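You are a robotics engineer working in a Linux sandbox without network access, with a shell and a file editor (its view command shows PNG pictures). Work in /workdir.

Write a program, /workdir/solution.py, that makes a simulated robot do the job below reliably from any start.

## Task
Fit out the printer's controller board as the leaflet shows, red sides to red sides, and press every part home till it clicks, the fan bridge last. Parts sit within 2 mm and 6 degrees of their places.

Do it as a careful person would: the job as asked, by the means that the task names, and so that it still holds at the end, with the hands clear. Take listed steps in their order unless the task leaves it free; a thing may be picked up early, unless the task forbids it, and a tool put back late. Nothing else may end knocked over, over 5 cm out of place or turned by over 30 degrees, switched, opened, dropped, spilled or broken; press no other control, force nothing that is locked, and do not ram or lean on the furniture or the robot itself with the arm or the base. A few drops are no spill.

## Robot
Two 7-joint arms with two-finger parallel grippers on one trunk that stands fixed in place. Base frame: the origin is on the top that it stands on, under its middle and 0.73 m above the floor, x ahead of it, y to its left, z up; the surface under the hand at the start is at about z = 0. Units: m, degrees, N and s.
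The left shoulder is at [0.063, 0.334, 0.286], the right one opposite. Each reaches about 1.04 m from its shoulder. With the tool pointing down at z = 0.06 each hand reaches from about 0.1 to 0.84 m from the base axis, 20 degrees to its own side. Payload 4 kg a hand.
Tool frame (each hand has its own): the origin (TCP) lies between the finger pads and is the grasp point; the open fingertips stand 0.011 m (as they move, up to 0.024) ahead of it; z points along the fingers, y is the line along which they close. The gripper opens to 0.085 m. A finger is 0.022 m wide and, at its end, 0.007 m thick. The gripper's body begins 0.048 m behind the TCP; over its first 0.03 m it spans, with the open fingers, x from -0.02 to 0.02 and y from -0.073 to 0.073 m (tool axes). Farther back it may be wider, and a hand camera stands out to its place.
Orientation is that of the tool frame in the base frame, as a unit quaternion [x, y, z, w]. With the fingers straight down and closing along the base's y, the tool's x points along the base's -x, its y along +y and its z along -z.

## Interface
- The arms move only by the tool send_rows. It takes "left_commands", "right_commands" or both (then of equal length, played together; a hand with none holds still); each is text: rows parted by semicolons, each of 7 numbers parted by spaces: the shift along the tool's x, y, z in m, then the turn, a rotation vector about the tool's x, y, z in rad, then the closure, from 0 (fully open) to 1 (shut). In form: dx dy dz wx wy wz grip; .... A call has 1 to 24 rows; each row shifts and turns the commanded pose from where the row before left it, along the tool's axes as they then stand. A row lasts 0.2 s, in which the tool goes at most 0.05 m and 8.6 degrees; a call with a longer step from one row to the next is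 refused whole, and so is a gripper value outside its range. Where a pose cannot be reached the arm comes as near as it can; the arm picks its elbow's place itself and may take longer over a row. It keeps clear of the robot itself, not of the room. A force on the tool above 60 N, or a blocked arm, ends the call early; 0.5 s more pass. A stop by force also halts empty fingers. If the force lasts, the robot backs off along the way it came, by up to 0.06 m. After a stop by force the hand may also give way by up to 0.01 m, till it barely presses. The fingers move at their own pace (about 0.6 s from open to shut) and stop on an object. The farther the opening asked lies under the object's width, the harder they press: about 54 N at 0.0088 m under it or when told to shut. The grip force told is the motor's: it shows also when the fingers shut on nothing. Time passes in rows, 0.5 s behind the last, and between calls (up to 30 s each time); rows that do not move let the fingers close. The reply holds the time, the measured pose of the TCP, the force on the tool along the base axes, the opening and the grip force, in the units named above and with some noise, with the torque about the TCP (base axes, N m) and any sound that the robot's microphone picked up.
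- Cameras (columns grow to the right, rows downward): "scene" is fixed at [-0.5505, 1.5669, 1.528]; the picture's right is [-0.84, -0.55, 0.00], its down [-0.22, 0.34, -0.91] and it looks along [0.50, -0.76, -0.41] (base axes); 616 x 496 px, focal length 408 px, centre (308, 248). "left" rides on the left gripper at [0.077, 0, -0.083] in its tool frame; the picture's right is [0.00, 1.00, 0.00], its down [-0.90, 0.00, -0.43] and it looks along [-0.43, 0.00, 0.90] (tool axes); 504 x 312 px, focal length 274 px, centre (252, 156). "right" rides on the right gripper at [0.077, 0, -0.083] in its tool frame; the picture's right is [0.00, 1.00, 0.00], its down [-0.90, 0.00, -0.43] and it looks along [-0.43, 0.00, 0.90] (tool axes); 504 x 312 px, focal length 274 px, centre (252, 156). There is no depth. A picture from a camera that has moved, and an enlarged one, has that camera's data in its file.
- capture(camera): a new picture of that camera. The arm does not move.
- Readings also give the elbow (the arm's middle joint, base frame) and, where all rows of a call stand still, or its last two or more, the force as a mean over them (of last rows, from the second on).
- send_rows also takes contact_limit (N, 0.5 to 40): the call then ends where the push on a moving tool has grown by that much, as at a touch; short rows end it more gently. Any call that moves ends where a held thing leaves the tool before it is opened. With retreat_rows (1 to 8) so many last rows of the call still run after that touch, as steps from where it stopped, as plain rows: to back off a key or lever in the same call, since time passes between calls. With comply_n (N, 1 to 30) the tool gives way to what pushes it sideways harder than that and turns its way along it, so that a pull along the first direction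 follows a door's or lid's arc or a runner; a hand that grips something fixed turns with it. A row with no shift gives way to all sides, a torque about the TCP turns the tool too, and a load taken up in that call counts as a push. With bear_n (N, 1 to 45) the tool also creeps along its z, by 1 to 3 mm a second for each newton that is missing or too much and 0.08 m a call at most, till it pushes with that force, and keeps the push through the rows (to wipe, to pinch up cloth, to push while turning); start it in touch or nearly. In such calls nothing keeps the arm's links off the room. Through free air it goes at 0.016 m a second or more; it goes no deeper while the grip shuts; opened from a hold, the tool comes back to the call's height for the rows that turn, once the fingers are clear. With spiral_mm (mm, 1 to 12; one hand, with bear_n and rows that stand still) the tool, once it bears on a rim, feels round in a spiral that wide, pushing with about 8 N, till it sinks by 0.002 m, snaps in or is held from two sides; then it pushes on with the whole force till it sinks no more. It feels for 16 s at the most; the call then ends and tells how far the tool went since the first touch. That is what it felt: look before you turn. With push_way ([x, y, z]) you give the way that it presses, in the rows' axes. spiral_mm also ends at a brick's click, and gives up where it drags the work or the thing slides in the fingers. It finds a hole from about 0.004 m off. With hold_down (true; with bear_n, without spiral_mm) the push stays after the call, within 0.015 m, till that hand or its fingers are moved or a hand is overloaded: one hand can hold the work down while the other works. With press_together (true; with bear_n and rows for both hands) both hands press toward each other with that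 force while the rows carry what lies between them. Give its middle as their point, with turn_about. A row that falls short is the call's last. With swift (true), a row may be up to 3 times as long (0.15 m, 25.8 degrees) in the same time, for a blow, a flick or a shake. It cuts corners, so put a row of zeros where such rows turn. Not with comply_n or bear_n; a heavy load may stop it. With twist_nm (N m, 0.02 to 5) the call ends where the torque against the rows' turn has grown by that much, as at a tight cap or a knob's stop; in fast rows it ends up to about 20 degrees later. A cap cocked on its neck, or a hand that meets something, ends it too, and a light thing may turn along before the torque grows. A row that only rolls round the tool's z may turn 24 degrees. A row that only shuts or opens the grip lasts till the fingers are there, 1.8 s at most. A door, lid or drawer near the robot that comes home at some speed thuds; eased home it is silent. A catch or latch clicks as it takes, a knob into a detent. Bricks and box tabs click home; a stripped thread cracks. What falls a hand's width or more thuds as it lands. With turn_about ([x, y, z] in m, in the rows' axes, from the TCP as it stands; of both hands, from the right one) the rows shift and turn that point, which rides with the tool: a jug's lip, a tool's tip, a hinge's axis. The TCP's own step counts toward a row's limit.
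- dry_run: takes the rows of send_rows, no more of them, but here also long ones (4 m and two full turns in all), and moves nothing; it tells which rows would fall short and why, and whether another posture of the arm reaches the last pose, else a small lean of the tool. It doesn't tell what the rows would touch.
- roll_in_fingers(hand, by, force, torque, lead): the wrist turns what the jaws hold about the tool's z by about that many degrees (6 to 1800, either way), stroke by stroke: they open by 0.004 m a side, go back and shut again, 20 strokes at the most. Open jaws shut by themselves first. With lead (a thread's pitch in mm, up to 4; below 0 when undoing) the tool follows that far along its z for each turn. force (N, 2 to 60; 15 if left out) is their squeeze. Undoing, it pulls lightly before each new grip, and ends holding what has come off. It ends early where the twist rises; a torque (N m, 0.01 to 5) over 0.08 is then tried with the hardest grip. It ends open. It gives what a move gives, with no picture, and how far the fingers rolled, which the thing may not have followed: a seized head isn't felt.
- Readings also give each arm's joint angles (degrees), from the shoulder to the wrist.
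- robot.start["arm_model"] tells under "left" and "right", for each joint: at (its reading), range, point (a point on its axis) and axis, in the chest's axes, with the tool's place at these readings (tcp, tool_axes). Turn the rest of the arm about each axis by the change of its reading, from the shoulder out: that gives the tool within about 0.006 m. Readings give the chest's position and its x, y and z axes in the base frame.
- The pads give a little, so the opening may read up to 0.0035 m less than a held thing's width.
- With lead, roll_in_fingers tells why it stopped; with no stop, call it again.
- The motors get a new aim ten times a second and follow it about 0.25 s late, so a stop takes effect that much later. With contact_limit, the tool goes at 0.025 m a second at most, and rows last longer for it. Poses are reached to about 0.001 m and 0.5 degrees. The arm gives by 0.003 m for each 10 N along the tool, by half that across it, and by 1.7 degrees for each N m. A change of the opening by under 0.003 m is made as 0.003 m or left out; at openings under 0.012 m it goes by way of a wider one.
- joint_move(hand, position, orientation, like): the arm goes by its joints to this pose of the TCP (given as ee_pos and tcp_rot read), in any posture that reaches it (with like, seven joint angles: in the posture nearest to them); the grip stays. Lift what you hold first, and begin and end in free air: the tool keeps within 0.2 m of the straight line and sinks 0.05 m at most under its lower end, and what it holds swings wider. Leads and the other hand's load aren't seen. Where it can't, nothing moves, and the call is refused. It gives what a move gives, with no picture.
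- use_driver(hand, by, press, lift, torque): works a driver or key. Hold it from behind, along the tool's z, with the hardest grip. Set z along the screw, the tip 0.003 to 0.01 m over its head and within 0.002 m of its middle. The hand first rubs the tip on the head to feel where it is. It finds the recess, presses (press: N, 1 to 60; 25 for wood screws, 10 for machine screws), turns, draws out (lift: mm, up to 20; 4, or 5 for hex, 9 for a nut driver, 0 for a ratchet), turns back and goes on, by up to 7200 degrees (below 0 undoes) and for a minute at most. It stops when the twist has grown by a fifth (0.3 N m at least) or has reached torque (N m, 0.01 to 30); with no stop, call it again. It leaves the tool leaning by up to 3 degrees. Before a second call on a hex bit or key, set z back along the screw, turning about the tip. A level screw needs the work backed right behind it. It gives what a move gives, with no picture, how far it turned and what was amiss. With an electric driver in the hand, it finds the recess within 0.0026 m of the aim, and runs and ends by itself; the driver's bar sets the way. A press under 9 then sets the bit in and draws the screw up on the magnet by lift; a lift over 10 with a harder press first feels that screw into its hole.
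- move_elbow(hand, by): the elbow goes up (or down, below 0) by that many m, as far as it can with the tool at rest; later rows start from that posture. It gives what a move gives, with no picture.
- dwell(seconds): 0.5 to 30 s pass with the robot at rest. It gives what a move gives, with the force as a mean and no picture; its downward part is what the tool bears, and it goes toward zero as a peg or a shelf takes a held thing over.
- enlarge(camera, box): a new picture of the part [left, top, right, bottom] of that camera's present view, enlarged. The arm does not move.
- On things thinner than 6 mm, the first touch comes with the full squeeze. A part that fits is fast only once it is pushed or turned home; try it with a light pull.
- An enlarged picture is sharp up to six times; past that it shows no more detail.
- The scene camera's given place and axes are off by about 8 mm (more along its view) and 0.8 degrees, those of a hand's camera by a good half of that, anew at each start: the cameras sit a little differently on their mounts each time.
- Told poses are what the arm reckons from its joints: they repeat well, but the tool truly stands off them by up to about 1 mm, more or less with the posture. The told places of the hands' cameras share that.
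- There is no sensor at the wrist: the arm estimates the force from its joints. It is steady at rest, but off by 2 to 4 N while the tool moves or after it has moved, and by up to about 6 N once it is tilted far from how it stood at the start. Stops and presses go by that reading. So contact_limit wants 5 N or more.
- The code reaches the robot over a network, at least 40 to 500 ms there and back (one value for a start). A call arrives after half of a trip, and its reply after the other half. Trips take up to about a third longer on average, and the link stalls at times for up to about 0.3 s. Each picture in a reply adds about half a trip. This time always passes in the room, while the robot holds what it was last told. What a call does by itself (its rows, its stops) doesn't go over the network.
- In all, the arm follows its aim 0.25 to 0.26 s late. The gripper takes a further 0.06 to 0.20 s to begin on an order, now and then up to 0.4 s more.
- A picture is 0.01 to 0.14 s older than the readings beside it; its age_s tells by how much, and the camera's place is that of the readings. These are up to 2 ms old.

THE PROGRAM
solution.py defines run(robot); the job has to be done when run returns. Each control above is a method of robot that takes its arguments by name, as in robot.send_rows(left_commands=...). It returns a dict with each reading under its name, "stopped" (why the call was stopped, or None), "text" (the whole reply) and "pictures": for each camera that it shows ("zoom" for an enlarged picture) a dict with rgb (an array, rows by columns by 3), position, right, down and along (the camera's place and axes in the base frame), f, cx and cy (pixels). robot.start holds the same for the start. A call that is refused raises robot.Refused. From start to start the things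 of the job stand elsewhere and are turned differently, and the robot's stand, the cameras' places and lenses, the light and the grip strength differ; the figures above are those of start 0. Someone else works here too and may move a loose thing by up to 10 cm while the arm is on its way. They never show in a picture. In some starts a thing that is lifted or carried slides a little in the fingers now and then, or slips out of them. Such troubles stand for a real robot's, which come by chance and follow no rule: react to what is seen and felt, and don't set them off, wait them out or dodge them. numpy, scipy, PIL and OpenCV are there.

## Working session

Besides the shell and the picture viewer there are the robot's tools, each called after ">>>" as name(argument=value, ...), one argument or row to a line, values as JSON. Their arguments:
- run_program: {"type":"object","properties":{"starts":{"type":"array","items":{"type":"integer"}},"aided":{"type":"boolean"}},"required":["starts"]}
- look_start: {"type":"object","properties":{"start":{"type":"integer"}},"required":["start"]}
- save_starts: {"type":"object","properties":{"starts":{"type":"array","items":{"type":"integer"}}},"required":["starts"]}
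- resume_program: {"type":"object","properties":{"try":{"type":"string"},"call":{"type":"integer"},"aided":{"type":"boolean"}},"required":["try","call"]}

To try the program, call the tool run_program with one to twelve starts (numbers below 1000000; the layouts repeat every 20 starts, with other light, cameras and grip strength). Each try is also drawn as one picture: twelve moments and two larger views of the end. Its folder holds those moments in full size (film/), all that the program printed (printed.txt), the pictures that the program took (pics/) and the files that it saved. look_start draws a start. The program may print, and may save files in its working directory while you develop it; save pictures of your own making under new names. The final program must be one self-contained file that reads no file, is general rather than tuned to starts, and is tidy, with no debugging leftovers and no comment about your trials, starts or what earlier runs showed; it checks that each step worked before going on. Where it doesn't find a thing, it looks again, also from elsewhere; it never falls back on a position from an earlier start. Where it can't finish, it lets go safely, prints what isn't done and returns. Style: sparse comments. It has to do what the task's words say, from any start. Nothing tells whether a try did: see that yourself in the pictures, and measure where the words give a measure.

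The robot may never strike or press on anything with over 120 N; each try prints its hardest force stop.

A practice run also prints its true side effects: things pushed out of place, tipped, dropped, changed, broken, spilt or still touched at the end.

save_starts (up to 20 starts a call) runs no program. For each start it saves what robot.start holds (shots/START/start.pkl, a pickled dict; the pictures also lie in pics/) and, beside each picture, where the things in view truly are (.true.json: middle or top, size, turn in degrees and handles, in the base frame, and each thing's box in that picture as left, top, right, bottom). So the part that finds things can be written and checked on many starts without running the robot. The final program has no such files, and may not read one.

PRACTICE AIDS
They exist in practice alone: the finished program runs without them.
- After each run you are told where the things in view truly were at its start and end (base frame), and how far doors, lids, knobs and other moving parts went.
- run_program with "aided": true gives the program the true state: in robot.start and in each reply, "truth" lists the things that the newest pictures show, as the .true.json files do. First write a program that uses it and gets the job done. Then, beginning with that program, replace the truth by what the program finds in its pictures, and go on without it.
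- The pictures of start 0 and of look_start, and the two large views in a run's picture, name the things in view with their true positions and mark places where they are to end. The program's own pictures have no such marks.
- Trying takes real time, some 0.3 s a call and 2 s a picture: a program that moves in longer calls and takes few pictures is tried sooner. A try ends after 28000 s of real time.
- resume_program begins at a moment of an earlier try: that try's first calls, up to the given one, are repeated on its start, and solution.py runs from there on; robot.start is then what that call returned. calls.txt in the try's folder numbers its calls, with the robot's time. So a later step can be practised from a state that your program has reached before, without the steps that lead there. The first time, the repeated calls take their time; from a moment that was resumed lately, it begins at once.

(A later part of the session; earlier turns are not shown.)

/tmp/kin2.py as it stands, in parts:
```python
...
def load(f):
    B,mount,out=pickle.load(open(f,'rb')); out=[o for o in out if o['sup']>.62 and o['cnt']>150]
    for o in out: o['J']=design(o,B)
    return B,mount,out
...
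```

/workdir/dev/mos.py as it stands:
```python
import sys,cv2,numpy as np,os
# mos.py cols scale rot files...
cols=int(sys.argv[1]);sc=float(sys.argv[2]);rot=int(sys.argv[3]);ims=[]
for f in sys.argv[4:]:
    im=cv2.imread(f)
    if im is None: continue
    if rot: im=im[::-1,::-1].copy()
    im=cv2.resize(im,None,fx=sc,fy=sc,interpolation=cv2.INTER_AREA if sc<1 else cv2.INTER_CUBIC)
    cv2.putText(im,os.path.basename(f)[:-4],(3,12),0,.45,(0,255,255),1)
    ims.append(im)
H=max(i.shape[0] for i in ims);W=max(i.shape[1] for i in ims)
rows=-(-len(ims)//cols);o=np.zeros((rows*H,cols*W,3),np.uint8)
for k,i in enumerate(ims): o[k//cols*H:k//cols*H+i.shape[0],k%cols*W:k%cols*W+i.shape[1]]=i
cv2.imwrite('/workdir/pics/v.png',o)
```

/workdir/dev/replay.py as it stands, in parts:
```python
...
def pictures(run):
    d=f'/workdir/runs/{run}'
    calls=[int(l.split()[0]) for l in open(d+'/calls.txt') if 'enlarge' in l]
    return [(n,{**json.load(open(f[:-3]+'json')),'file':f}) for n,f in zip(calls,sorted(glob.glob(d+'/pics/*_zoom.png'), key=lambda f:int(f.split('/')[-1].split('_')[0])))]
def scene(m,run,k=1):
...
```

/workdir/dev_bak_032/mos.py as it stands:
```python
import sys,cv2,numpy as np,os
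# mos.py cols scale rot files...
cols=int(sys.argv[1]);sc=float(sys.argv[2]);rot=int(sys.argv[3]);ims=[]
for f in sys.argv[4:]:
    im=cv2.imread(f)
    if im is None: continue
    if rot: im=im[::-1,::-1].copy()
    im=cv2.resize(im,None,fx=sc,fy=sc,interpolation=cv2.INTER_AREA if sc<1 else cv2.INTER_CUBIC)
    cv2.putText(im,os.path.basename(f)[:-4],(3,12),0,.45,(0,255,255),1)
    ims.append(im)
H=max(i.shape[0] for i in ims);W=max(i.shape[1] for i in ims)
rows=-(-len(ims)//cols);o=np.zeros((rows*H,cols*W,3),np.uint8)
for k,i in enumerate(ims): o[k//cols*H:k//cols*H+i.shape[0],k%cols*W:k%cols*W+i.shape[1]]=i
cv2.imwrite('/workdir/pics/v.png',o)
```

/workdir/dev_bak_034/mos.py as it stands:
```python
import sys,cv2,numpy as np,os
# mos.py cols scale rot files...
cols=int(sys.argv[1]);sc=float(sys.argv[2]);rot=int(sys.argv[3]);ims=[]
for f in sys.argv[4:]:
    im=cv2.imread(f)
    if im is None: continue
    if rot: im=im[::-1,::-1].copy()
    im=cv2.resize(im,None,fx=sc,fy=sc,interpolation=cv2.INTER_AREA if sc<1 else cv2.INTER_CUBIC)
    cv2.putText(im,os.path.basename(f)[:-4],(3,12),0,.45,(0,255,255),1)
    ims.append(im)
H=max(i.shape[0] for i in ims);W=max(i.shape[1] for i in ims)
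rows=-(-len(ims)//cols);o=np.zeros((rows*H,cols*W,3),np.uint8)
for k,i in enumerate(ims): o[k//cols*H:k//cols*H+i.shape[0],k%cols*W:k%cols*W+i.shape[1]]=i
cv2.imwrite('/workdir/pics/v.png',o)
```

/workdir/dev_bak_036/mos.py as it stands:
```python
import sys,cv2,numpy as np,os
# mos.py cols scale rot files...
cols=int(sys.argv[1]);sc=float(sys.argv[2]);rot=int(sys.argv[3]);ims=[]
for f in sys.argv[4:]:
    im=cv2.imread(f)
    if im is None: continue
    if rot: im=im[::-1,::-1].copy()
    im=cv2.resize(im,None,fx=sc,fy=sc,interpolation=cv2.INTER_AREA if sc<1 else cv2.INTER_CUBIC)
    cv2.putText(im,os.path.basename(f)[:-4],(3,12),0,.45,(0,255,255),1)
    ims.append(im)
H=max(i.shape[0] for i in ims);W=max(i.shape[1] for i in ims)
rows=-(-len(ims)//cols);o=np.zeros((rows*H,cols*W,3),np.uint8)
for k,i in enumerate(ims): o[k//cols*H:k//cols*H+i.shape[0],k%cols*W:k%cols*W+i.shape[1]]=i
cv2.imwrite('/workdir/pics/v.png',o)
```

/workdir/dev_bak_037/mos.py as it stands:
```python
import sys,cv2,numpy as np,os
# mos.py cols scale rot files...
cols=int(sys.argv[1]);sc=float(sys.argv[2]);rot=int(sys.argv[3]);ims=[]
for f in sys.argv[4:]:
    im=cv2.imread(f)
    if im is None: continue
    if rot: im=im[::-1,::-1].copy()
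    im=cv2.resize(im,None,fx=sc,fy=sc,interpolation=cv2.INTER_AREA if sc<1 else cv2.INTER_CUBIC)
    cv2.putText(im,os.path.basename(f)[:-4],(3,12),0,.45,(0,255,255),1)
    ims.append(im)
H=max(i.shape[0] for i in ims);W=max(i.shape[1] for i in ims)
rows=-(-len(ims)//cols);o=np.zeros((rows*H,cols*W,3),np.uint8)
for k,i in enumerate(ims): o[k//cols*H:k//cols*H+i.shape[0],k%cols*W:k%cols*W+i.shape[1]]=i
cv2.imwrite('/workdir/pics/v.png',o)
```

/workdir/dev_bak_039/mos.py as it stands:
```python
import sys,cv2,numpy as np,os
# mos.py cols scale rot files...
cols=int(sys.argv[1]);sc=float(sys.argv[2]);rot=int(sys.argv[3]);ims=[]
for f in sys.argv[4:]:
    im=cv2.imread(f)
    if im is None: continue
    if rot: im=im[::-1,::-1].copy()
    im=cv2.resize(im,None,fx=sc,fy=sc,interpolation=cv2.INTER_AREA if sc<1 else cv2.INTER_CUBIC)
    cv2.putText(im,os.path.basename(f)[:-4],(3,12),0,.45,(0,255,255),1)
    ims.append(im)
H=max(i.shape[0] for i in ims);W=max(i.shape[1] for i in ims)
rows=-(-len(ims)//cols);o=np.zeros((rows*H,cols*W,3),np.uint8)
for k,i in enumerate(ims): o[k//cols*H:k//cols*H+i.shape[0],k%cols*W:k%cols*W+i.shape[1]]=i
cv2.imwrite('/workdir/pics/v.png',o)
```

View /workdir/pics/v.png

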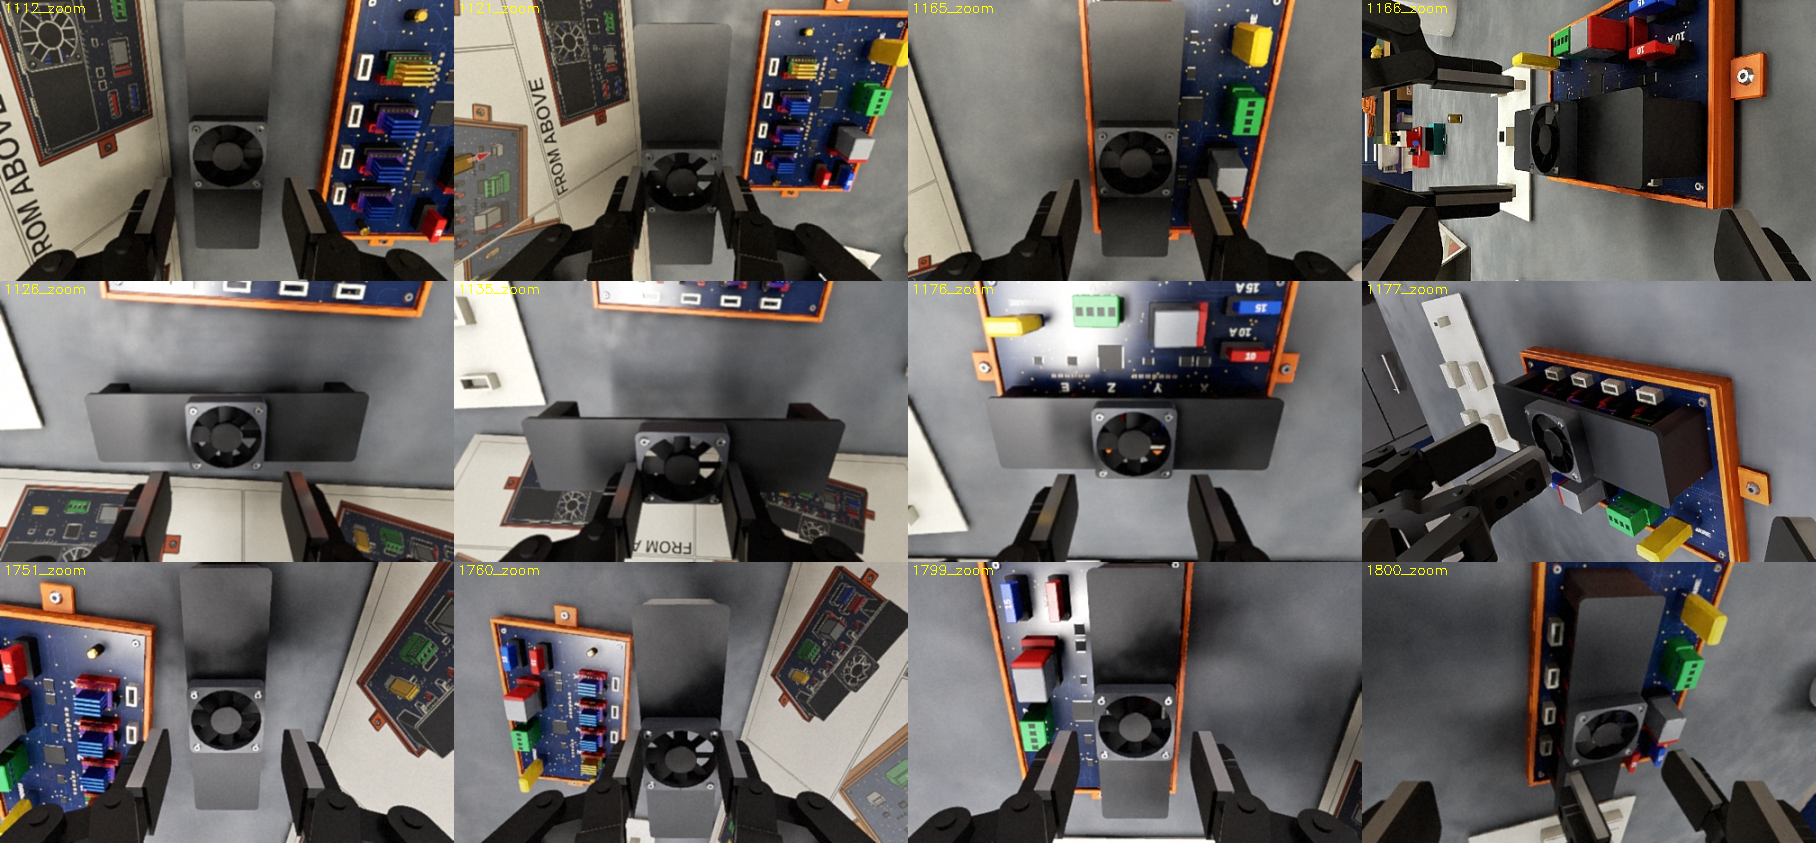

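>>> run_program(
  starts=[161,164,166,167,169,172],
)

```text
start 161: the program ran to its end; ended at 2364 s after 1266 calls; force stops 0; side effects: none; picture: runs/041_start161/film.png
truly, at the start (base frame, m): blue motor driver middle [0.353, 0.032, 0.007], turned 138.0 degrees; grey relay middle [0.393, -0.268, 0.008], turned -93.0 degrees; fan bridge middle [0.288, -0.081, 0.022], turned -139.0 degrees; controller leaflet middle [0.522, -0.015, 0.133], turned -91.0 degrees; gearbox leaflet middle [0.731, -0.005, 0.133], turned 90.0 degrees; driver holder middle [0.325, 0.138, 0.008], turned -92.0 degrees; fuse holder middle [0.285, -0.215, 0.008], turned -90.0 degrees; extruder leaflet middle [0.528, -0.605, 0.133], turned -90.0 degrees
truly, at the end (base frame, m): blue motor driver middle [0.286, -0.039, 0.025], turned -90.0 degrees; blue motor driver middle [0.286, -0.011, 0.025], turned -90.0 degrees; blue motor driver middle [0.286, 0.017, 0.025], turned -90.0 degrees; gold motor driver middle [0.286, -0.067, 0.025], turned -90.0 degrees; red fuse middle [0.246, 0.033, 0.024], turned -90.0 degrees; blue fuse middle [0.224, 0.033, 0.024], turned 90.0 degrees; grey relay middle [0.232, -0.005, 0.029], turned -91.0 degrees; green terminal plug middle [0.226, -0.043, 0.025], turned -90.0 degrees; memory stick middle [0.232, -0.081, 0.033], turned -91.0 degrees; fan bridge middle [0.286, -0.025, 0.033], turned -90.0 degrees; feed knob middle [0.28, -0.605, 0.087], turned -90.0 degrees; black thumb nut middle [0.28, -0.566, 0.083], turned -90.0 degrees; extruder cover middle [0.28, -0.605, 0.072], turned -90.0 degrees; extruder leaflet middle [0.528, -0.605, 0.133], turned -90.0 degrees; red scrap tray middle [0.3, -0.795, 0.012],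 turned -90.0 degrees
All parts are fitted.

start 164: the program ran to its end; ended at 6261 s after 3227 calls; force stops 0; side effects: none; picture: runs/041_start164/film.png
truly, at the start (base frame, m): blue motor driver middle [0.072, 0.259, 0.007], turned -17.0 degrees; blue motor driver middle [0.024, 0.144, 0.007], turned 110.0 degrees; blue motor driver middle [0.316, 0.38, 0.007], turned 137.0 degrees; red fuse middle [0.288, -0.012, 0.009], turned 0.0 degrees; blue fuse middle [0.317, -0.017, 0.002], turned 19.0 degrees; grey relay middle [0.147, 0.044, 0.008], turned 11.0 degrees; green terminal plug middle [0.124, 0.168, 0.007], turned 7.0 degrees; memory stick middle [0.341, 0.243, 0.028], turned -99.0 degrees; fan bridge middle [0.367, 0.06, 0.022], turned -93.0 degrees; controller leaflet middle [0.518, 0.078, 0.133], turned -90.0 degrees; fuse holder middle [0.285, -0.115, 0.008], turned -90.0 degrees; driver holder middle [0.286, 0.251, 0.008], turned -99.0 degrees; gearbox leaflet middle [0.731, 0.095, 0.133], turned 90.0 degrees
truly, at the end (base frame, m): blue motor driver middle [0.115, 0.321, 0.011], turned -172.0 degrees; blue motor driver middle [0.286, 0.117, 0.025], turned -90.0 degrees; blue motor driver middle [0.286, 0.089, 0.025], turned -90.0 degrees; gold motor driver middle [0.286, 0.033, 0.025], turned -90.0 degrees; grey relay middle [0.232, 0.095, 0.029], turned -91.0 degrees; green terminal plug middle [0.226, 0.057, 0.025], turned 89.0 degrees; memory stick middle [0.232, 0.019, 0.032], turned -90.0 degrees; fan bridge middle [0.367, 0.06, 0.022], turned -93.0 degrees; feed knob middle [0.28, -0.505, 0.087], turned -90.0 degrees; extruder cover middle [0.28, -0.505, 0.072], turned -90.0 degrees; black thumb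 nut middle [0.28, -0.466, 0.083], turned -90.0 degrees; red scrap tray middle [0.3, -0.695, 0.012], turned -90.0 degrees; extruder leaflet middle [0.528, -0.505, 0.133], turned -90.0 degrees; new drive gear middle [0.25, -0.355, 0.01], turned -90.0 degrees
Not fitted: blue driver, bridge. Last setback: the blue driver is not where it was.

start 166: the program ran to its end; ended at 3169 s after 1321 calls; force stops 0; side effects: none; picture: runs/041_start166/film.png
truly, at the start (base frame, m): grey relay middle [0.285, -0.218, 0.008], turned -106.0 degrees; memory stick middle [0.34, 0.265, 0.028], turned -90.0 degrees; fan bridge middle [0.337, 0.117, 0.022], turned 103.0 degrees; controller leaflet middle [0.501, 0.045, 0.133], turned -87.0 degrees; driver holder middle [0.285, 0.265, 0.008], turned -90.0 degrees; fuse holder middle [0.285, -0.115, 0.008], turned -90.0 degrees; gearbox leaflet middle [0.731, 0.095, 0.133], turned 90.0 degrees
truly, at the end (base frame, m): blue motor driver middle [0.286, 0.117, 0.025], turned -90.0 degrees; blue motor driver middle [0.286, 0.061, 0.025], turned -90.0 degrees; blue motor driver middle [0.286, 0.089, 0.025], turned -90.0 degrees; gold motor driver middle [0.286, 0.033, 0.025], turned -90.0 degrees; red fuse middle [0.246, 0.133, 0.024], turned -90.0 degrees; blue fuse middle [0.224, 0.133, 0.024], turned -90.0 degrees; grey relay middle [0.232, 0.095, 0.029], turned -90.0 degrees; green terminal plug middle [0.226, 0.057, 0.025], turned 90.0 degrees; memory stick middle [0.232, 0.019, 0.032], turned -90.0 degrees; fan bridge middle [0.286, 0.075, 0.033], turned 90.0 degrees; feed knob middle [0.28, -0.505, 0.087], turned -90.0 degrees; extruder cover middle [0.28, -0.505, 0.072], turned -90.0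 degrees; red scrap tray middle [0.3, -0.695, 0.012], turned -90.0 degrees; extruder leaflet middle [0.529, -0.505, 0.133], turned -90.0 degrees
All parts are fitted.

start 167: the program ran to its end; ended at 2059 s after 1077 calls; force stops 0; side effects: none; picture: runs/041_start167/film.png
truly, at the start (base frame, m): blue motor driver middle [0.281, 0.102, 0.007], turned 42.0 degrees; gold motor driver middle [0.372, 0.271, 0.007], turned 109.0 degrees; red fuse middle [0.285, -0.299, 0.002], turned 25.0 degrees; blue fuse middle [0.395, -0.203, 0.002], turned -19.0 degrees; grey relay middle [0.382, -0.13, 0.008], turned -100.0 degrees; memory stick middle [0.34, 0.165, 0.028], turned -90.0 degrees; fan bridge middle [0.369, 0.001, 0.022], turned -102.0 degrees; controller leaflet middle [0.529, -0.025, 0.133], turned -90.0 degrees; driver holder middle [0.285, 0.165, 0.008], turned -90.0 degrees; fuse holder middle [0.285, -0.215, 0.008], turned -90.0 degrees; gearbox leaflet middle [0.731, -0.005, 0.133], turned 90.0 degrees
truly, at the end (base frame, m): gold motor driver middle [0.286, -0.067, 0.025], turned -90.0 degrees; red fuse middle [0.246, 0.033, 0.024], turned -90.0 degrees; blue fuse middle [0.224, 0.033, 0.024], turned -90.0 degrees; grey relay middle [0.232, -0.005, 0.029], turned -90.0 degrees; green terminal plug middle [0.226, -0.043, 0.025], turned -90.0 degrees; memory stick middle [0.232, -0.081, 0.033], turned -90.0 degrees; fan bridge middle [0.286, -0.025, 0.033], turned -90.0 degrees; feed knob middle [0.28, -0.605, 0.087], turned -90.0 degrees; black thumb nut middle [0.28, -0.566, 0.083], turned -90.0 degrees; extruder cover middle [0.28, -0.605, 0.072], turned -90.0 degrees; extruder leaflet middle [0.528, -0.605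, 0.133], turned -90.0 degrees; red scrap tray middle [0.3, -0.795, 0.012], turned -90.0 degrees; new drive gear middle [0.25, -0.455, 0.01], turned -90.0 degrees
All parts are fitted.

start 169: the program ran to its end; ended at 2900 s after 1524 calls; force stops 0; side effects: none; picture: runs/041_start169/film.png
truly, at the start (base frame, m): blue motor driver middle [0.313, 0.373, 0.007], turned 85.0 degrees; blue motor driver middle [0.43, 0.482, 0.007], turned -35.0 degrees; blue fuse middle [0.33, 0.128, 0.002], turned 48.0 degrees; green terminal plug middle [0.387, 0.16, 0.007], turned -163.0 degrees; memory stick middle [0.314, 0.434, 0.028], turned -95.0 degrees; fan bridge middle [0.379, 0.293, 0.022], turned -91.0 degrees; controller leaflet middle [0.519, 0.174, 0.133], turned -91.0 degrees; fuse holder middle [0.285, 0.035, 0.008], turned -90.0 degrees; driver holder middle [0.259, 0.438, 0.008], turned -95.0 degrees
truly, at the end (base frame, m): blue motor driver middle [0.286, 0.211, 0.025], turned -90.0 degrees; blue motor driver middle [0.286, 0.267, 0.025], turned -90.0 degrees; blue motor driver middle [0.286, 0.239, 0.025], turned -90.0 degrees; gold motor driver middle [0.286, 0.183, 0.025], turned -90.0 degrees; red fuse middle [0.246, 0.283, 0.024], turned 90.0 degrees; blue fuse middle [0.224, 0.283, 0.024], turned -90.0 degrees; grey relay middle [0.232, 0.245, 0.029], turned -90.0 degrees; green terminal plug middle [0.226, 0.207, 0.025], turned -90.0 degrees; memory stick middle [0.232, 0.168, 0.032], turned -90.0 degrees; fan bridge middle [0.286, 0.225, 0.033], turned -90.0 degrees; red scrap tray middle [0.3, -0.545, 0.012], turned -90.0 degrees; driver holder middle [0.259, 0.438, 0.008], turned -95.0 degrees; extruder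 cover middle [0.28, -0.355, 0.072], turned -90.0 degrees; extruder leaflet middle [0.529, -0.355, 0.133], turned -90.0 degrees
All parts are fitted.

start 172: the program ran to its end; ended at 1872 s after 1035 calls; force stops 0; side effects: none; picture: runs/041_start172/film.png
truly, at the start (base frame, m): blue motor driver middle [0.347, 0.343, 0.007], turned 161.0 degrees; gold motor driver middle [0.327, 0.045, 0.012], turned -141.0 degrees; grey relay middle [0.387, -0.044, 0.008], turned 161.0 degrees; green terminal plug middle [0.318, 0.196, 0.007], turned 94.0 degrees; memory stick middle [0.31, 0.282, 0.028], turned -89.0 degrees; fan bridge middle [0.38, 0.075, 0.022], turned -90.0 degrees; controller leaflet middle [0.521, 0.059, 0.133], turned -92.0 degrees; fuse holder middle [0.285, -0.115, 0.008], turned -90.0 degrees; driver holder middle [0.255, 0.28, 0.008], turned -89.0 degrees; gearbox leaflet middle [0.731, 0.095, 0.133], turned 90.0 degrees
truly, at the end (base frame, m): blue motor driver middle [0.286, 0.089, 0.025], turned -90.0 degrees; blue motor driver middle [0.286, 0.061, 0.025], turned -90.0 degrees; blue motor driver middle [0.286, 0.117, 0.025], turned -90.0 degrees; gold motor driver middle [0.286, 0.033, 0.025], turned -90.0 degrees; red fuse middle [0.246, 0.133, 0.025], turned 90.0 degrees; blue fuse middle [0.224, 0.133, 0.024], turned -90.0 degrees; grey relay middle [0.232, 0.095, 0.029], turned -89.0 degrees; green terminal plug middle [0.226, 0.057, 0.025], turned -91.0 degrees; memory stick middle [0.232, 0.019, 0.032], turned -89.0 degrees; fan bridge middle [0.286, 0.075, 0.033], turned -90.0 degrees; feed knob middle [0.28, -0.505, 0.087], turned -90.0 degrees; extruder cover middle [0.28, -0.505, 0.072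], turned -90.0 degrees; red scrap tray middle [0.3, -0.695, 0.012], turned -90.0 degrees; extruder leaflet middle [0.529, -0.505, 0.133], turned -90.0 degrees
All parts are fitted.
```

```bash
cd /workdir; cat > /tmp/near.py <<'E'
import sys,glob,json,os,numpy as np
d=sys.argv[1];P=np.array(list(map(float,sys.argv[2:5])))
out=[]
for f in sorted(glob.glob(d+'/pics/*.json'),key=lambda f:int(os.path.basename(f).split('_')[0])):
    if 'true' in f: continue
    j=json.load(open(f))
    try:
        r=P-np.array(j['position']);z=r@j['along'];u=j['cx']+j['f']*(r@j['right'])/z;v=j['cy']+j['f']*(r@j['down'])/z
    except Exception as e:
        print(j);break
    if z>0 and 40<u<464 and 40<v<272 and j['f']/z>2000: out.append(f[:-5]+'.png')
print(' '.join(out))
E
python3 /tmp/near.py runs/041_start164 0.115 0.321 0.011 | tr ' ' '\n' | sed 's|.*/||;s/_zoom.png//' | tr '\n' ' '
```

```text
495 510 572 576 607 624 641 678 683 742 757 774 805 809 861 875 890 922 927 943 947 980 995 1012 1039 1042 1068 1107 1122 1138 1325 1341 1356 1479 1485 1488 1493 1519 1531 1553 1573 2042 2045 2072 2102 2118 2135 2165 2168 2185 2217 2231 2245 2272 2275 2298 2331 2343 2356 2380 2383 2399 2431 2446 2461 2489 2492 2514 2543 2556 2569 2595 2598 2620 2649 2662 2676 2702 2705 2729 2763 2776 2790 2815 2818 2841 2876 2890 2904 2930 2933 2956 2991 3005 3019 3046 3049 3072 3107 3122 3138 3166 3169 3194 3227 3241 3256 3282 3285 3306 
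```

```bash
cd /workdir; f=""; for n in 495 510 572 576 678 683 805 809 922 927 943 947 1039 1042 2042 2045; do f="$f runs/041_start164/pics/${n}_zoom.png"; done; python3 dev/mos.py 4 0.9 0 $f
```

```text
(no output)
```

View /workdir/pics/v.png

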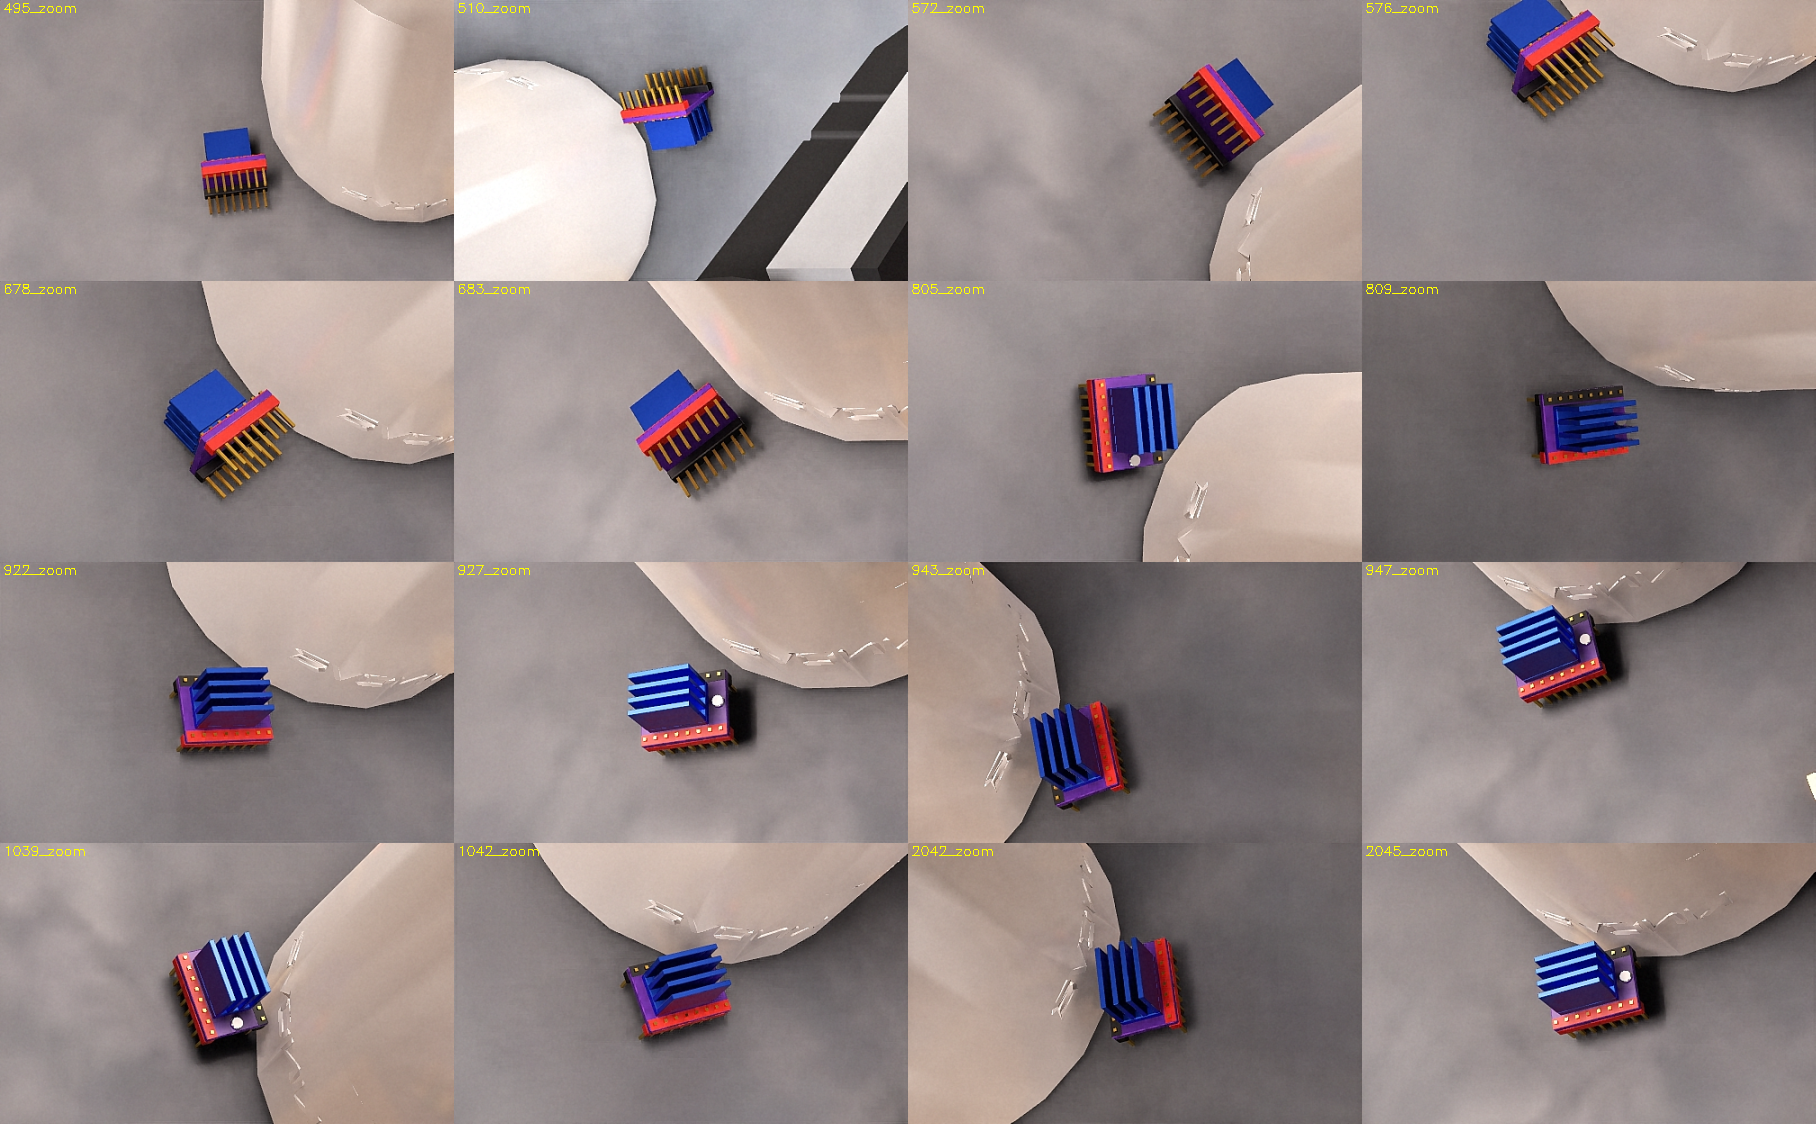

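```bash
cd /workdir; ls runs/041_start164/pics/*.png | sed 's|.*/||;s/_zoom.png//' | sort -n | awk '$1>180 && $1<500' | tr '\n' ' '; echo; cat dev/off.py | head -100; cat dev/replay.py | head -60; cat dev/dbg.py
```

```text
183 184 185 186 187 188 189 190 191 192 193 194 195 196 197 198 199 200 203 204 206 207 208 209 210 211 212 213 214 215 219 222 226 236 248 249 259 260 276 277 282 283 302 303 314 319 323 333 343 344 355 356 370 371 376 377 399 400 410 415 443 447 452 453 454 455 459 460 461 462 466 467 468 469 472 473 474 475 478 479 480 481 482 483 484 485 486 487 488 489 490 494 495 496 497 498 499 
import pickle, glob, sys, os, time
def debug(*a): print(*a)
for _f in sorted(glob.glob('/workdir/dev/[a-z]_*.py')):
    exec(compile(open(_f).read(), _f, 'exec'))
np.set_printoptions(precision=3, suppress=True, linewidth=170)
class FakeArms(Arms):
    def __init__(s, D=None, mount=None):
        s.gain = {h: white_balance(pickle.load(open(D + h + '_s0.pkl', 'rb'))['rgb']) if D else np.ones(3) for h in HANDS}
        s.mount = mount or {h: np.eye(4) for h in HANDS}; s.things = []; s.load = {h: None for h in HANDS}; s.random = np.random.default_rng(0)
    def view(s, fn):
        d = pickle.load(open(fn, 'rb')); s.reply = d['readings']
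        v = View(s, d.get('hand', 'left'), d); v.name = fn.split('/')[-1][:-4]; return v
    def stitched(s, fn):
        d = pickle.load(open(fn, 'rb')); s.reply = d['readings']; t = [pickle.load(open(fn[:-4] + f'_t{i}.pkl', 'rb')) for i in range(4)]
        v = View(s, d['hand'], dict(t[0], rgb=np.vstack([np.hstack([t[0]['rgb'], t[1]['rgb']]), np.hstack([t[2]['rgb'], t[3]['rgb']])]))); v.name = fn.split('/')[-1][:-4]; return v
def draw(v, shape, T, sc=1, im=None, col=(255, 255, 0), cam=None):
    im = cv2.resize(v.rgb[:, :, ::-1], None, fx=sc, fy=sc, interpolation=cv2.INTER_CUBIC) if im is None else im
    cam = v.pose if cam is None else cam
    if not hasattr(shape, 'points'): shape = Shape([('white', *np.c_[l, h].ravel() / MM, 0) for l, h in zip(shape.lo, shape.hi)], 2)
    idx = shape.outline(apply(inv(T), cam[:3, 3]))
    for u in (v.project(apply(T, shape.points[idx]), cam) + .5) * sc - .5:
        if 0 <= u[0] < im.shape[1] - 1 and 0 <= u[1] < im.shape[0] - 1: im[int(round(u[1])), int(round(u[0]))] = col
    return im
def label(im, t):
    im = np.ascontiguousarray(im); cv2.putText(im, t, (3, 12), 0, .42, (0, 255, 255), 1); return im
def mosaic(ims, cols, fn='/workdir/pics/v.png'):
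    H = max(i.shape[0] for i in ims); W = max(i.shape[1] for i in ims)
    o = np.zeros((-(-len(ims) // cols) * H, cols * W, 3), np.uint8)
    for k, i in enumerate(ims): o[k // cols * H:k // cols * H + i.shape[0], k % cols * W:k % cols * W + i.shape[1]] = i
    cv2.imwrite(fn, o)
def tri(obs):
    A = np.zeros((3, 3)); b = np.zeros(3)
    for v, uv in obs:
        o, d = v.pose[:3, 3], unit(v.rays(uv)); M = np.eye(3) - np.outer(d, d); A += M; b += M @ o
    return np.linalg.solve(A, b)
def bundle(make, par, scenes, reaches, fixed=(), blank=(), spacing=1., free_mount=False, prior=1., dof=np.ones(6)):
    """scenes: dict(T, views). Fits the parameters of a model over many scenes."""
    keys = [k for k in par if k not in fixed]; p0 = dict(par); par = dict(par); K = len(keys)
    for sc in scenes:
        st = []
        for v in sc['views']:
            v.stance = next((i for i, S in enumerate(st) if np.abs(S - v.told).max() < 0.001), len(st)); st += [v.told] * (v.stance == len(st))
        sc['spread'] = np.r_[np.maximum(dof, 1e-4) * [30, 30, 30, 90, 90, 90], np.array([4, 4, 4, .6, .6, .6] * 2) * (1 if free_mount else 1e-3), [.4, .4, .4, .08, .08, .08] * len(st)].reshape(-1, 6) * np.repeat([MM, np.pi / 180], 3)
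        sc.setdefault('state', np.zeros_like(sc['spread']))
    for reach in np.array(reaches) * MM:
        sh = Shape(make(par), spacing, blank)
        def pts(boxes):
            t = np.array([b[1:] for b in boxes], float) * MM; lo, hi, c = t[:, 0:6:2], t[:, 1:6:2], t[:, 6]
            o = sh.owner; X = sh.points; dlo, dhi = X - sh.lo[o], sh.hi[o] - X; fr = dlo / (dlo + dhi)
            cs = np.where(sh.chamfer > 0, c / np.maximum(sh.chamfer, 1e-9), 1)[o][:, None]
            return np.where(np.abs(sh.tangents) > .5, lo[o] + fr * (hi[o] - lo[o]), np.where(dlo < dhi, lo[o] + dlo * cs, hi[o] - dhi * cs))
        D = np.stack([(pts(make({**par, k: par[k] + .01})) - sh.points) / .01 for k in keys], 2) if K else np.zeros((len(sh.points), 3, 0))
        HP = np.eye(K) / prior ** 2; gP = np.array([par[k] - p0[k] for k in keys]) / prior ** 2; allr = []
        for sc in scenes:
            n = sc['spread'].size; H = np.zeros((K + n, K + n)); g = np.zeros(K + n); S = sc['T']; st = sc['state']
            H[K:, K:] = np.diag(sc['spread'].ravel() ** -2); g[K:] = (st / sc['spread'] ** 2).ravel(); good = seen = 1e-9
            for v in sc['views']:
                bl = [0, 1 + HANDS.index(v.hand), 3 + v.stance]; v.cam = cam = v.pose @ twist(st[bl[1]] + st[bl[2]])
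                idx, pl, w, px = find_edges(v, cam, sh, S, reach, sc.get('others', ()))
                rel = inv(cam) @ S; L = sh.points[idx]; P = apply(rel, L); N = pl @ rel[:3, :3]; r = (P * pl).sum(1); own = -np.c_[pl, np.cross(P, pl)]
                J = np.c_[np.einsum('ni,nik->nk', N, D[idx]), N, np.cross(L, N), own, own]; allr.append(r[w > .5])
                good += w @ np.exp(-.5 * (r / (.15 * MM + .5 * px)) ** 2); seen += len(idx)
                w = w / (1 + (r / (.4 * reach + .4 * px)) ** 2) / (.3 * MM + 1.5 * px + .5 * reach) ** 2
                col = np.r_[np.arange(K), K + (6 * np.array(bl)[:, None] + np.arange(6)).ravel()]
                H[np.ix_(col, col)] += J.T @ (J * w[:, None]); g[col] += J.T @ (w * r)
            Hi = np.linalg.inv(H[K:, K:]); sc['lin'] = Hi, H[K:, :K], g[K:]; sc['support'] = good / seen
            HP += H[:K, :K] - H[:K, K:] @ Hi @ H[K:, :K]; gP += g[:K] - H[:K, K:] @ Hi @ g[K:]
        d = -np.linalg.solve(HP, gP) if K else np.zeros(0)
        for k, x in zip(keys, d): par[k] += float(x)
        for sc in scenes:
            Hi, B, g = sc['lin']; x = (-Hi @ (g + B @ d)).reshape(-1, 6)
            sc['T'] = sc['T'] @ twist(x[0]); sc['state'][1:] += x[1:]
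    print('median', np.median(np.abs(np.concatenate(allr))) / MM, 'support', np.mean([sc['support'] for sc in scenes]))
    return par
def ortho(v, T, z, x0, x1, y0, y1, s=16, axes=(0, 1, 2), grid=5, gamma=.7):
    gx, gy = np.meshgrid(x0 + (np.arange(int((x1 - x0) * s)) + .5) / s, y1 - (np.arange(int((y1 - y0) * s)) + .5) / s)
    P = np.zeros(gx.shape + (3,)); P[..., axes[0]] = gx; P[..., axes[1]] = gy; P[..., axes[2]] = z
    uv = v.project(apply(T, P * MM), getattr(v, 'cam', None)).astype(np.float32)
    im = cv2.remap((255 * (v.rgb[:, :, ::-1] / 255.) ** gamma).astype(np.uint8), uv[..., 0], uv[..., 1], cv2.INTER_CUBIC)
    for x in range(int(np.ceil(x0)), int(x1) + 1):
        u = int(round((x - x0) * s))
        if x % grid == 0:
            im[::4, min(u, im.shape[1] - 1)] = (0, 255, 255); cv2.putText(im, str(x), (u + 2, 12), 0, .4, (0, 255, 255), 1)
        elif s > 5: im[:5, min(u, im.shape[1] - 1)] = (0, 255, 255)
    for y in range(int(np.ceil(y0)), int(y1) + 1):
        u = int(round((y1 - y) * s))
        if y % grid == 0:
            im[min(u, im.shape[0] - 1), ::4] = (0, 255, 255); cv2.putText(im, str(y), (6, u - 2), 0, .4, (0, 255, 255), 1)
        elif s > 5: im[min(u, im.shape[0] - 1), :5] = (0, 255, 255)
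    return im
STARTS = {0: .175, 4: None, 8: None, 10: None, 11: None, 12: None, 13: None, 18: None}
for _s in STARTS:
    STARTS[_s] = float([l for l in open(f'/workdir/runs/009_start{_s}/printed.txt') if l.startswith('yb')][0].split()[1])
import sys, glob, json, pickle, cv2, numpy as np, re
sys.path.insert(0,'/workdir/dev'); import st
rgb=lambda f: cv2.imread(f)[:,:,::-1].copy()
def pictures(run):
    d=f'/workdir/runs/{run}'
    calls=[int(l.split()[0]) for l in open(d+'/calls.txt') if 'enlarge' in l]
    return [(n,{**json.load(open(f[:-3]+'json')),'file':f}) for n,f in zip(calls,sorted(glob.glob(d+'/pics/*_zoom.png'), key=lambda f:int(f.split('/')[-1].split('_')[0])))]
def scene(m,run,k=1):
    d=f'/workdir/runs/{run}'; log=open(d+'/log.txt').read()
    robot=st.Fake(); robot.start={'pictures':{h:{'rgb':rgb(f'{d}/pics/000_{h}.png')} for h in m.HANDS}}
    job=m.Job(robot)
    for h,v in zip(m.HANDS,re.findall(r'array\(\[(.*?)\]\)',re.search('calibrated.*',log)[0])): job.mount[h]=m.twist(np.array(eval(v))/1000)
    for name,T,loose,key in pickle.load(open(f'{d}/things{k:03d}.pkl','rb')):
        sh=m.SHAPES.get(name) or {'board':m.BOARD,'wall':m.WALL,'leaflet':m.LEAFLET,'neighbours':m.NEIGHBOURS,'robot':m.MAST if key else m.FEET,'holder':m.HOLDERS[int(key)]}[name]
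        job.things.append(m.Thing(name,sh,T)); job.things[-1].loose=loose
    job.board=[t for t in job.things if t.name=='board'][0]
    job.reply={'left_joint angles':[-42.8,5.4,4.1,96.6,-0.6,78.2,136.9],'right_joint angles':[-43.9,5.1,2.8,96.9,-0.3,77.8,-43.4],'left_opening':.0851,'right_opening':.0851}
    for h in m.HANDS: place(m,job,h)
    return job
def place(m,job,h,T=None):
    if T is None:
        P,R=m.forward(h,job.joints(h)); T=m.pose(P[0,-1],R[0])
    job.reply[h+'_ee_pos']=T[:3,3]; job.reply[h+'_tcp_rot']=m.Rotation.from_matrix(T[:3,:3]).as_quat()
def view(m,job,hand,p,im=None):
    place(m,job,hand,m.pose(p['position'],m.Rotation.from_matrix(np.array([p[k] for k in ('right','down','along')]).T).as_matrix())@m.inv(m.CAMERA))
    v=m.View(job,hand,{**p,'rgb':rgb(p['file']) if im is None else im}); place(m,job,hand); return v
def survey(m, run):
    P=pictures(run); log=open(f'/workdir/runs/{run}/log.txt').read()
    cal=int(re.search(r'\[(\d+) \d+s\] calibrated',log)[1]); end=int(re.search(r'\[(\d+) \d+s\] #1 survey',log)[1])
    job=scene(m,run); far=[]; zooms=[]; i=0
    while i<len(P):
        n,p=P[i]
        if n<=cal and i+3<len(P) and P[i+3][0]==n+3 and abs(p['f']-548)<15:
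            im=[rgb(q['file']) for _,q in P[i:i+4]]
            far.append(view(m,job,'right' if len(far)<2 else 'left',p,np.vstack([np.hstack(im[:2]),np.hstack(im[2:])]))); i+=4; continue
        if cal<n<=end:
            if P[i-1][0]!=n-1 or not zooms: zooms.append([])
            zooms[-1].append(view(m,job,min(far,key=lambda v:np.linalg.norm(v.told[:3,3]-p['position'])).hand,p))
        i+=1
    return job,far,zooms
if __name__=='__main__':
    import resource,time
    m=st.lib(); m._S['echo']=sys.argv[1]=='v'
    for run in sys.argv[2:]:
        job,far,zooms=survey(m,run); t=time.time()
        fixed=[t for t in job.things if not t.loose and t.name!='holder']
        print(run,'leaflet',m.find_leaflet(far,job.board).middle,[t.middle for t in fixed if t.name=='leaflet'],flush=True)
        scans=[m.Scan(v,fixed) for v in far]
        big=m.find_holders(scans,job.board,job.random)+m.find_bridge(scans,job.board)
        spots=m.find_spots(scans,job.board)
        parts=m.find_parts(spots,zooms,fixed+big,job.random)
        print(run,[(t.name,(t.middle*1000).round().astype(int).tolist()) for t in big+parts],len(parts),'%.0fs'%(time.time()-t),resource.getrusage(0).ru_maxrss//1024,'MB',flush=True)

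import pickle as _pickle, time as _time
np.set_printoptions(precision=3, suppress=True, linewidth=200)
_S = {"n": 0, "calls": 0, "t": 0.0}


def debug(*a):
    with open("/dev/stdout" if _S.get("echo") else "log.txt", "a") as f:
        print(f"[{_S['calls']} {_S['t']:.0f}s]", *[round(float(x), 4) if isinstance(x, (float, np.floating)) else x for x in a], file=f)


def debug_reply(arms, control, arguments):
    _S["calls"] += 1
    _S["t"] = arms.reply["time_s"]
    if control in ("enlarge", "capture"):
        return
    lines = [l for l in arms.reply["text"].splitlines() if not l.startswith(("left_", "right_", "time_s", "chest", "truth", "sound: none", "left joints allow", "right joints allow", "stops so far"))]
    if lines and lines != _S.get("lines"):
        debug("  reply", control, {k: v for k, v in arguments.items() if k in ("hand", "contact_limit", "bear_n", "spiral_mm")}, " | ".join(lines)[:400])
    _S["lines"] = lines


def debug_trouble(e):
    import traceback
    debug("TROUBLE", e if isinstance(e, Trouble) else "BUG " + traceback.format_exc())


def _draw(v, shape, T, im=None):
    im = np.ascontiguousarray(v.rgb[:, :, ::-1]) if im is None else im
    if hasattr(shape, "points"):
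        for u in v.project(apply(T, shape.points[shape.outline(apply(inv(T), v.pose[:3, 3]))])):
            if 0 <= u[0] < im.shape[1] - 1 and 0 <= u[1] < im.shape[0] - 1:
                im[int(round(u[1])), int(round(u[0]))] = (255, 255, 0)
    return im


def debug_fit(what, part, T, support, views):
    _S["n"] += 1
    if T is None:
        return debug(what, part.name, "no views")
    debug(f"#{_S['n']}", what, part.name, round(float(support), 2), "change", untwist(inv(part.pose) @ T) * np.repeat([1000, 57.3], 3))
    im = np.hstack([_draw(v, part.shape, T) for v in views])
    cv2.putText(im, f"{_S['n']} {what} {support:.2f}", (3, 14), 0, .5, (0, 255, 255), 1)
    cv2.imwrite(f"f{_S['n']:03d}_{what}.jpg", im)
    _pickle.dump((part.name, part.pose, T, [(v.hand, cv2.imencode(".png", v.rgb)[1], v.f, v.centre, v.pose, [(s.lo[0, 1] * 2, P) for s, P in v.fingers], v.gain) for v in views]), open(f"f{_S['n']:03d}.pkl", "wb"))


def debug_survey(job, views):
    _S["n"] += 1
    debug(f"#{_S['n']}", "survey", [(t.name, (t.middle * 1000).round().astype(int).tolist(), round(180 - lean(t.pose))) for t in job.things if t.loose or t.name in ("holder", "leaflet")])
    ims = []
    for v in views[:4]:
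        im = None
        for t in job.things:
            im = _draw(v, t.shape, t.pose, im)
        ims.append(im)
    ims += [0 * ims[0]] * (4 - len(ims))
    cv2.imwrite(f"f{_S['n']:03d}_survey.jpg", np.vstack([np.hstack(ims[:2]), np.hstack(ims[2:])]))
    _pickle.dump([(t.name, t.pose, t.loose, HOLDERS.index(t.shape) if t.name == "holder" else t.shape is MAST) for t in job.things], open(f"things{_S['n']:03d}.pkl", "wb"))


def _shape_key(shape):
    for k, v in [*SHAPES.items(), ("BOARD", BOARD), ("H0", HOLDERS[0]), ("H1", HOLDERS[1]), ("LEAFLET", LEAFLET), ("WALL", WALL), ("NEIGHBOURS", NEIGHBOURS), ("FEET", FEET), ("MAST", MAST)]:
        if v is shape:
            return k


def _state(job):
    things = [t for t in job.things if _shape_key(t.shape)]
    return dict(things=[(t.name, _shape_key(t.shape), {k: v for k, v in vars(t).items() if k not in ("name", "shape", "views")}) for t in things],
                held={h: v and (things.index(v[0]), vars(v[1])) for h, v in job.held.items() if not v or v[0] in things},
                done=[SEATS.index(t) for t in job.done], mount=job.mount, zeros=job.zeros, gain=job.gain, closure=job.closure, reply={k: v for k, v in job.reply.items() if k.startswith(("left_", "right_", "time"))})


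def _restore(robot, state):
    shapes = {**SHAPES, "BOARD": BOARD, "H0": HOLDERS[0], "H1": HOLDERS[1], "LEAFLET": LEAFLET, "WALL": WALL, "NEIGHBOURS": NEIGHBOURS, "FEET": FEET, "MAST": MAST}
    robot.start["pictures"] = {h: {"rgb": np.full((4, 4, 3), 128.0)} for h in HANDS}
    job = Job(robot)
    job.mount.update(state["mount"])
    job.zeros.update(state.get("zeros", {}))
    job.done = [SEATS[i] for i in state["done"] if isinstance(i, int)]
    job.gain, job.closure = state["gain"], state["closure"]
    job.reply = {**state["reply"], **job.reply}
    for name, key, more in state["things"]:
        job.things.append(Thing(name, shapes[key], None))
        vars(job.things[-1]).update(more)
    job.board = next(t for t in job.things if t.name == "board")
    for h, v in state["held"].items():
        if v:
            g = Grasp(None, None, None)
            vars(g).update(v[1])
            job.held[h] = job.things[v[0]], g
    return job


_call = Arms.call


def _logged_call(self, control, **arguments):
    if type(self.robot).__name__ != "Fake":
        with open("states.pkl", "ab") as f:
            _pickle.dump((_S["calls"], _state(self)), f)
    reply = _call(self, control, **arguments)
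    debug_reply(self, control, arguments)
    return reply


Arms.call = _logged_call
```

```bash
cd /workdir; f=""; for n in 410 415 443 447 452 453 454 455 459 460 461 462 472 473 474 475; do f="$f runs/041_start164/pics/${n}_zoom.png"; done; python3 dev/mos.py 4 0.9 0 $f; awk '$1>=405 && $1<=452' runs/041_start164/calls.txt | tr '\n' ';'; cat dev/st.py; ls dev/*.txt
```

```text
405 793.0 s joint_move;406 794.8 s send_rows;407 803.1 s joint_move;408 804.3 s dwell;409 804.4 s enlarge;410 804.5 s enlarge;411 804.6 s enlarge;412 804.7 s enlarge;413 817.7 s joint_move;414 818.9 s dwell;415 819.0 s enlarge;416 819.1 s enlarge;417 819.2 s enlarge;418 819.3 s enlarge;419 826.2 s joint_move;420 829.5 s joint_move;421 830.7 s dwell;422 830.7 s enlarge;423 830.8 s enlarge;424 831.1 s enlarge;425 831.2 s enlarge;426 844.0 s joint_move;427 845.1 s dwell;428 845.2 s enlarge;429 845.3 s enlarge;430 845.4 s enlarge;431 845.5 s enlarge;432 851.4 s joint_move;433 852.5 s dwell;434 852.6 s enlarge;435 852.7 s enlarge;436 852.8 s enlarge;437 852.9 s enlarge;438 853.0 s enlarge;439 853.1 s enlarge;440 853.2 s enlarge;441 853.3 s enlarge;442 853.4 s enlarge;443 853.5 s enlarge;444 853.6 s enlarge;445 853.7 s enlarge;446 853.9 s enlarge;447 866.6 s joint_move;448 867.8 s dwell;449 867.9 s enlarge;450 868.0 s enlarge;451 868.1 s enlarge;452 868.2 s enlarge;"""offline: load(run, call) -> (namespace, job);  cli: st.py RUN CALL probe.py -> solution.py"""
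import sys, glob, pickle, base64
def source():
    return "".join(open(f).read() for f in sorted(glob.glob('/workdir/dev/[a-z]_*.py')) + ['/workdir/dev/dbg.py'])
def state(run, call):
    found = None
    with open(f'/workdir/runs/{run}/states.pkl', 'rb') as f:
        while True:
            try: n, s = pickle.load(f)
            except EOFError: return found
            if n <= call: found = s
class Fake:
    offline = True
    start = {}
    class Refused(Exception): pass
def lib():
    import types
    m = types.ModuleType('sol'); open('/tmp/sol_src.py','w').write(source()); exec(compile(source(), '/tmp/sol_src.py', 'exec'), m.__dict__); return m
def load(run, call, m=None):
    m = m or lib()
    return m, m._restore(Fake(), state(run, call))
if __name__ == '__main__':
    run, call, probe = sys.argv[1], int(sys.argv[2]), sys.argv[3]
    s = base64.b64encode(pickle.dumps(state(run, call))).decode()
    open('/workdir/solution.py', 'w').write(source() + open(probe).read() + f'''

def run(robot):
    import base64
    _S["calls"] = {call}
    probe(_restore(robot, _pickle.loads(base64.b64decode("{s}"))))
''')
dev/calprobe.txt
dev/log.txt
dev/stress.txt
```

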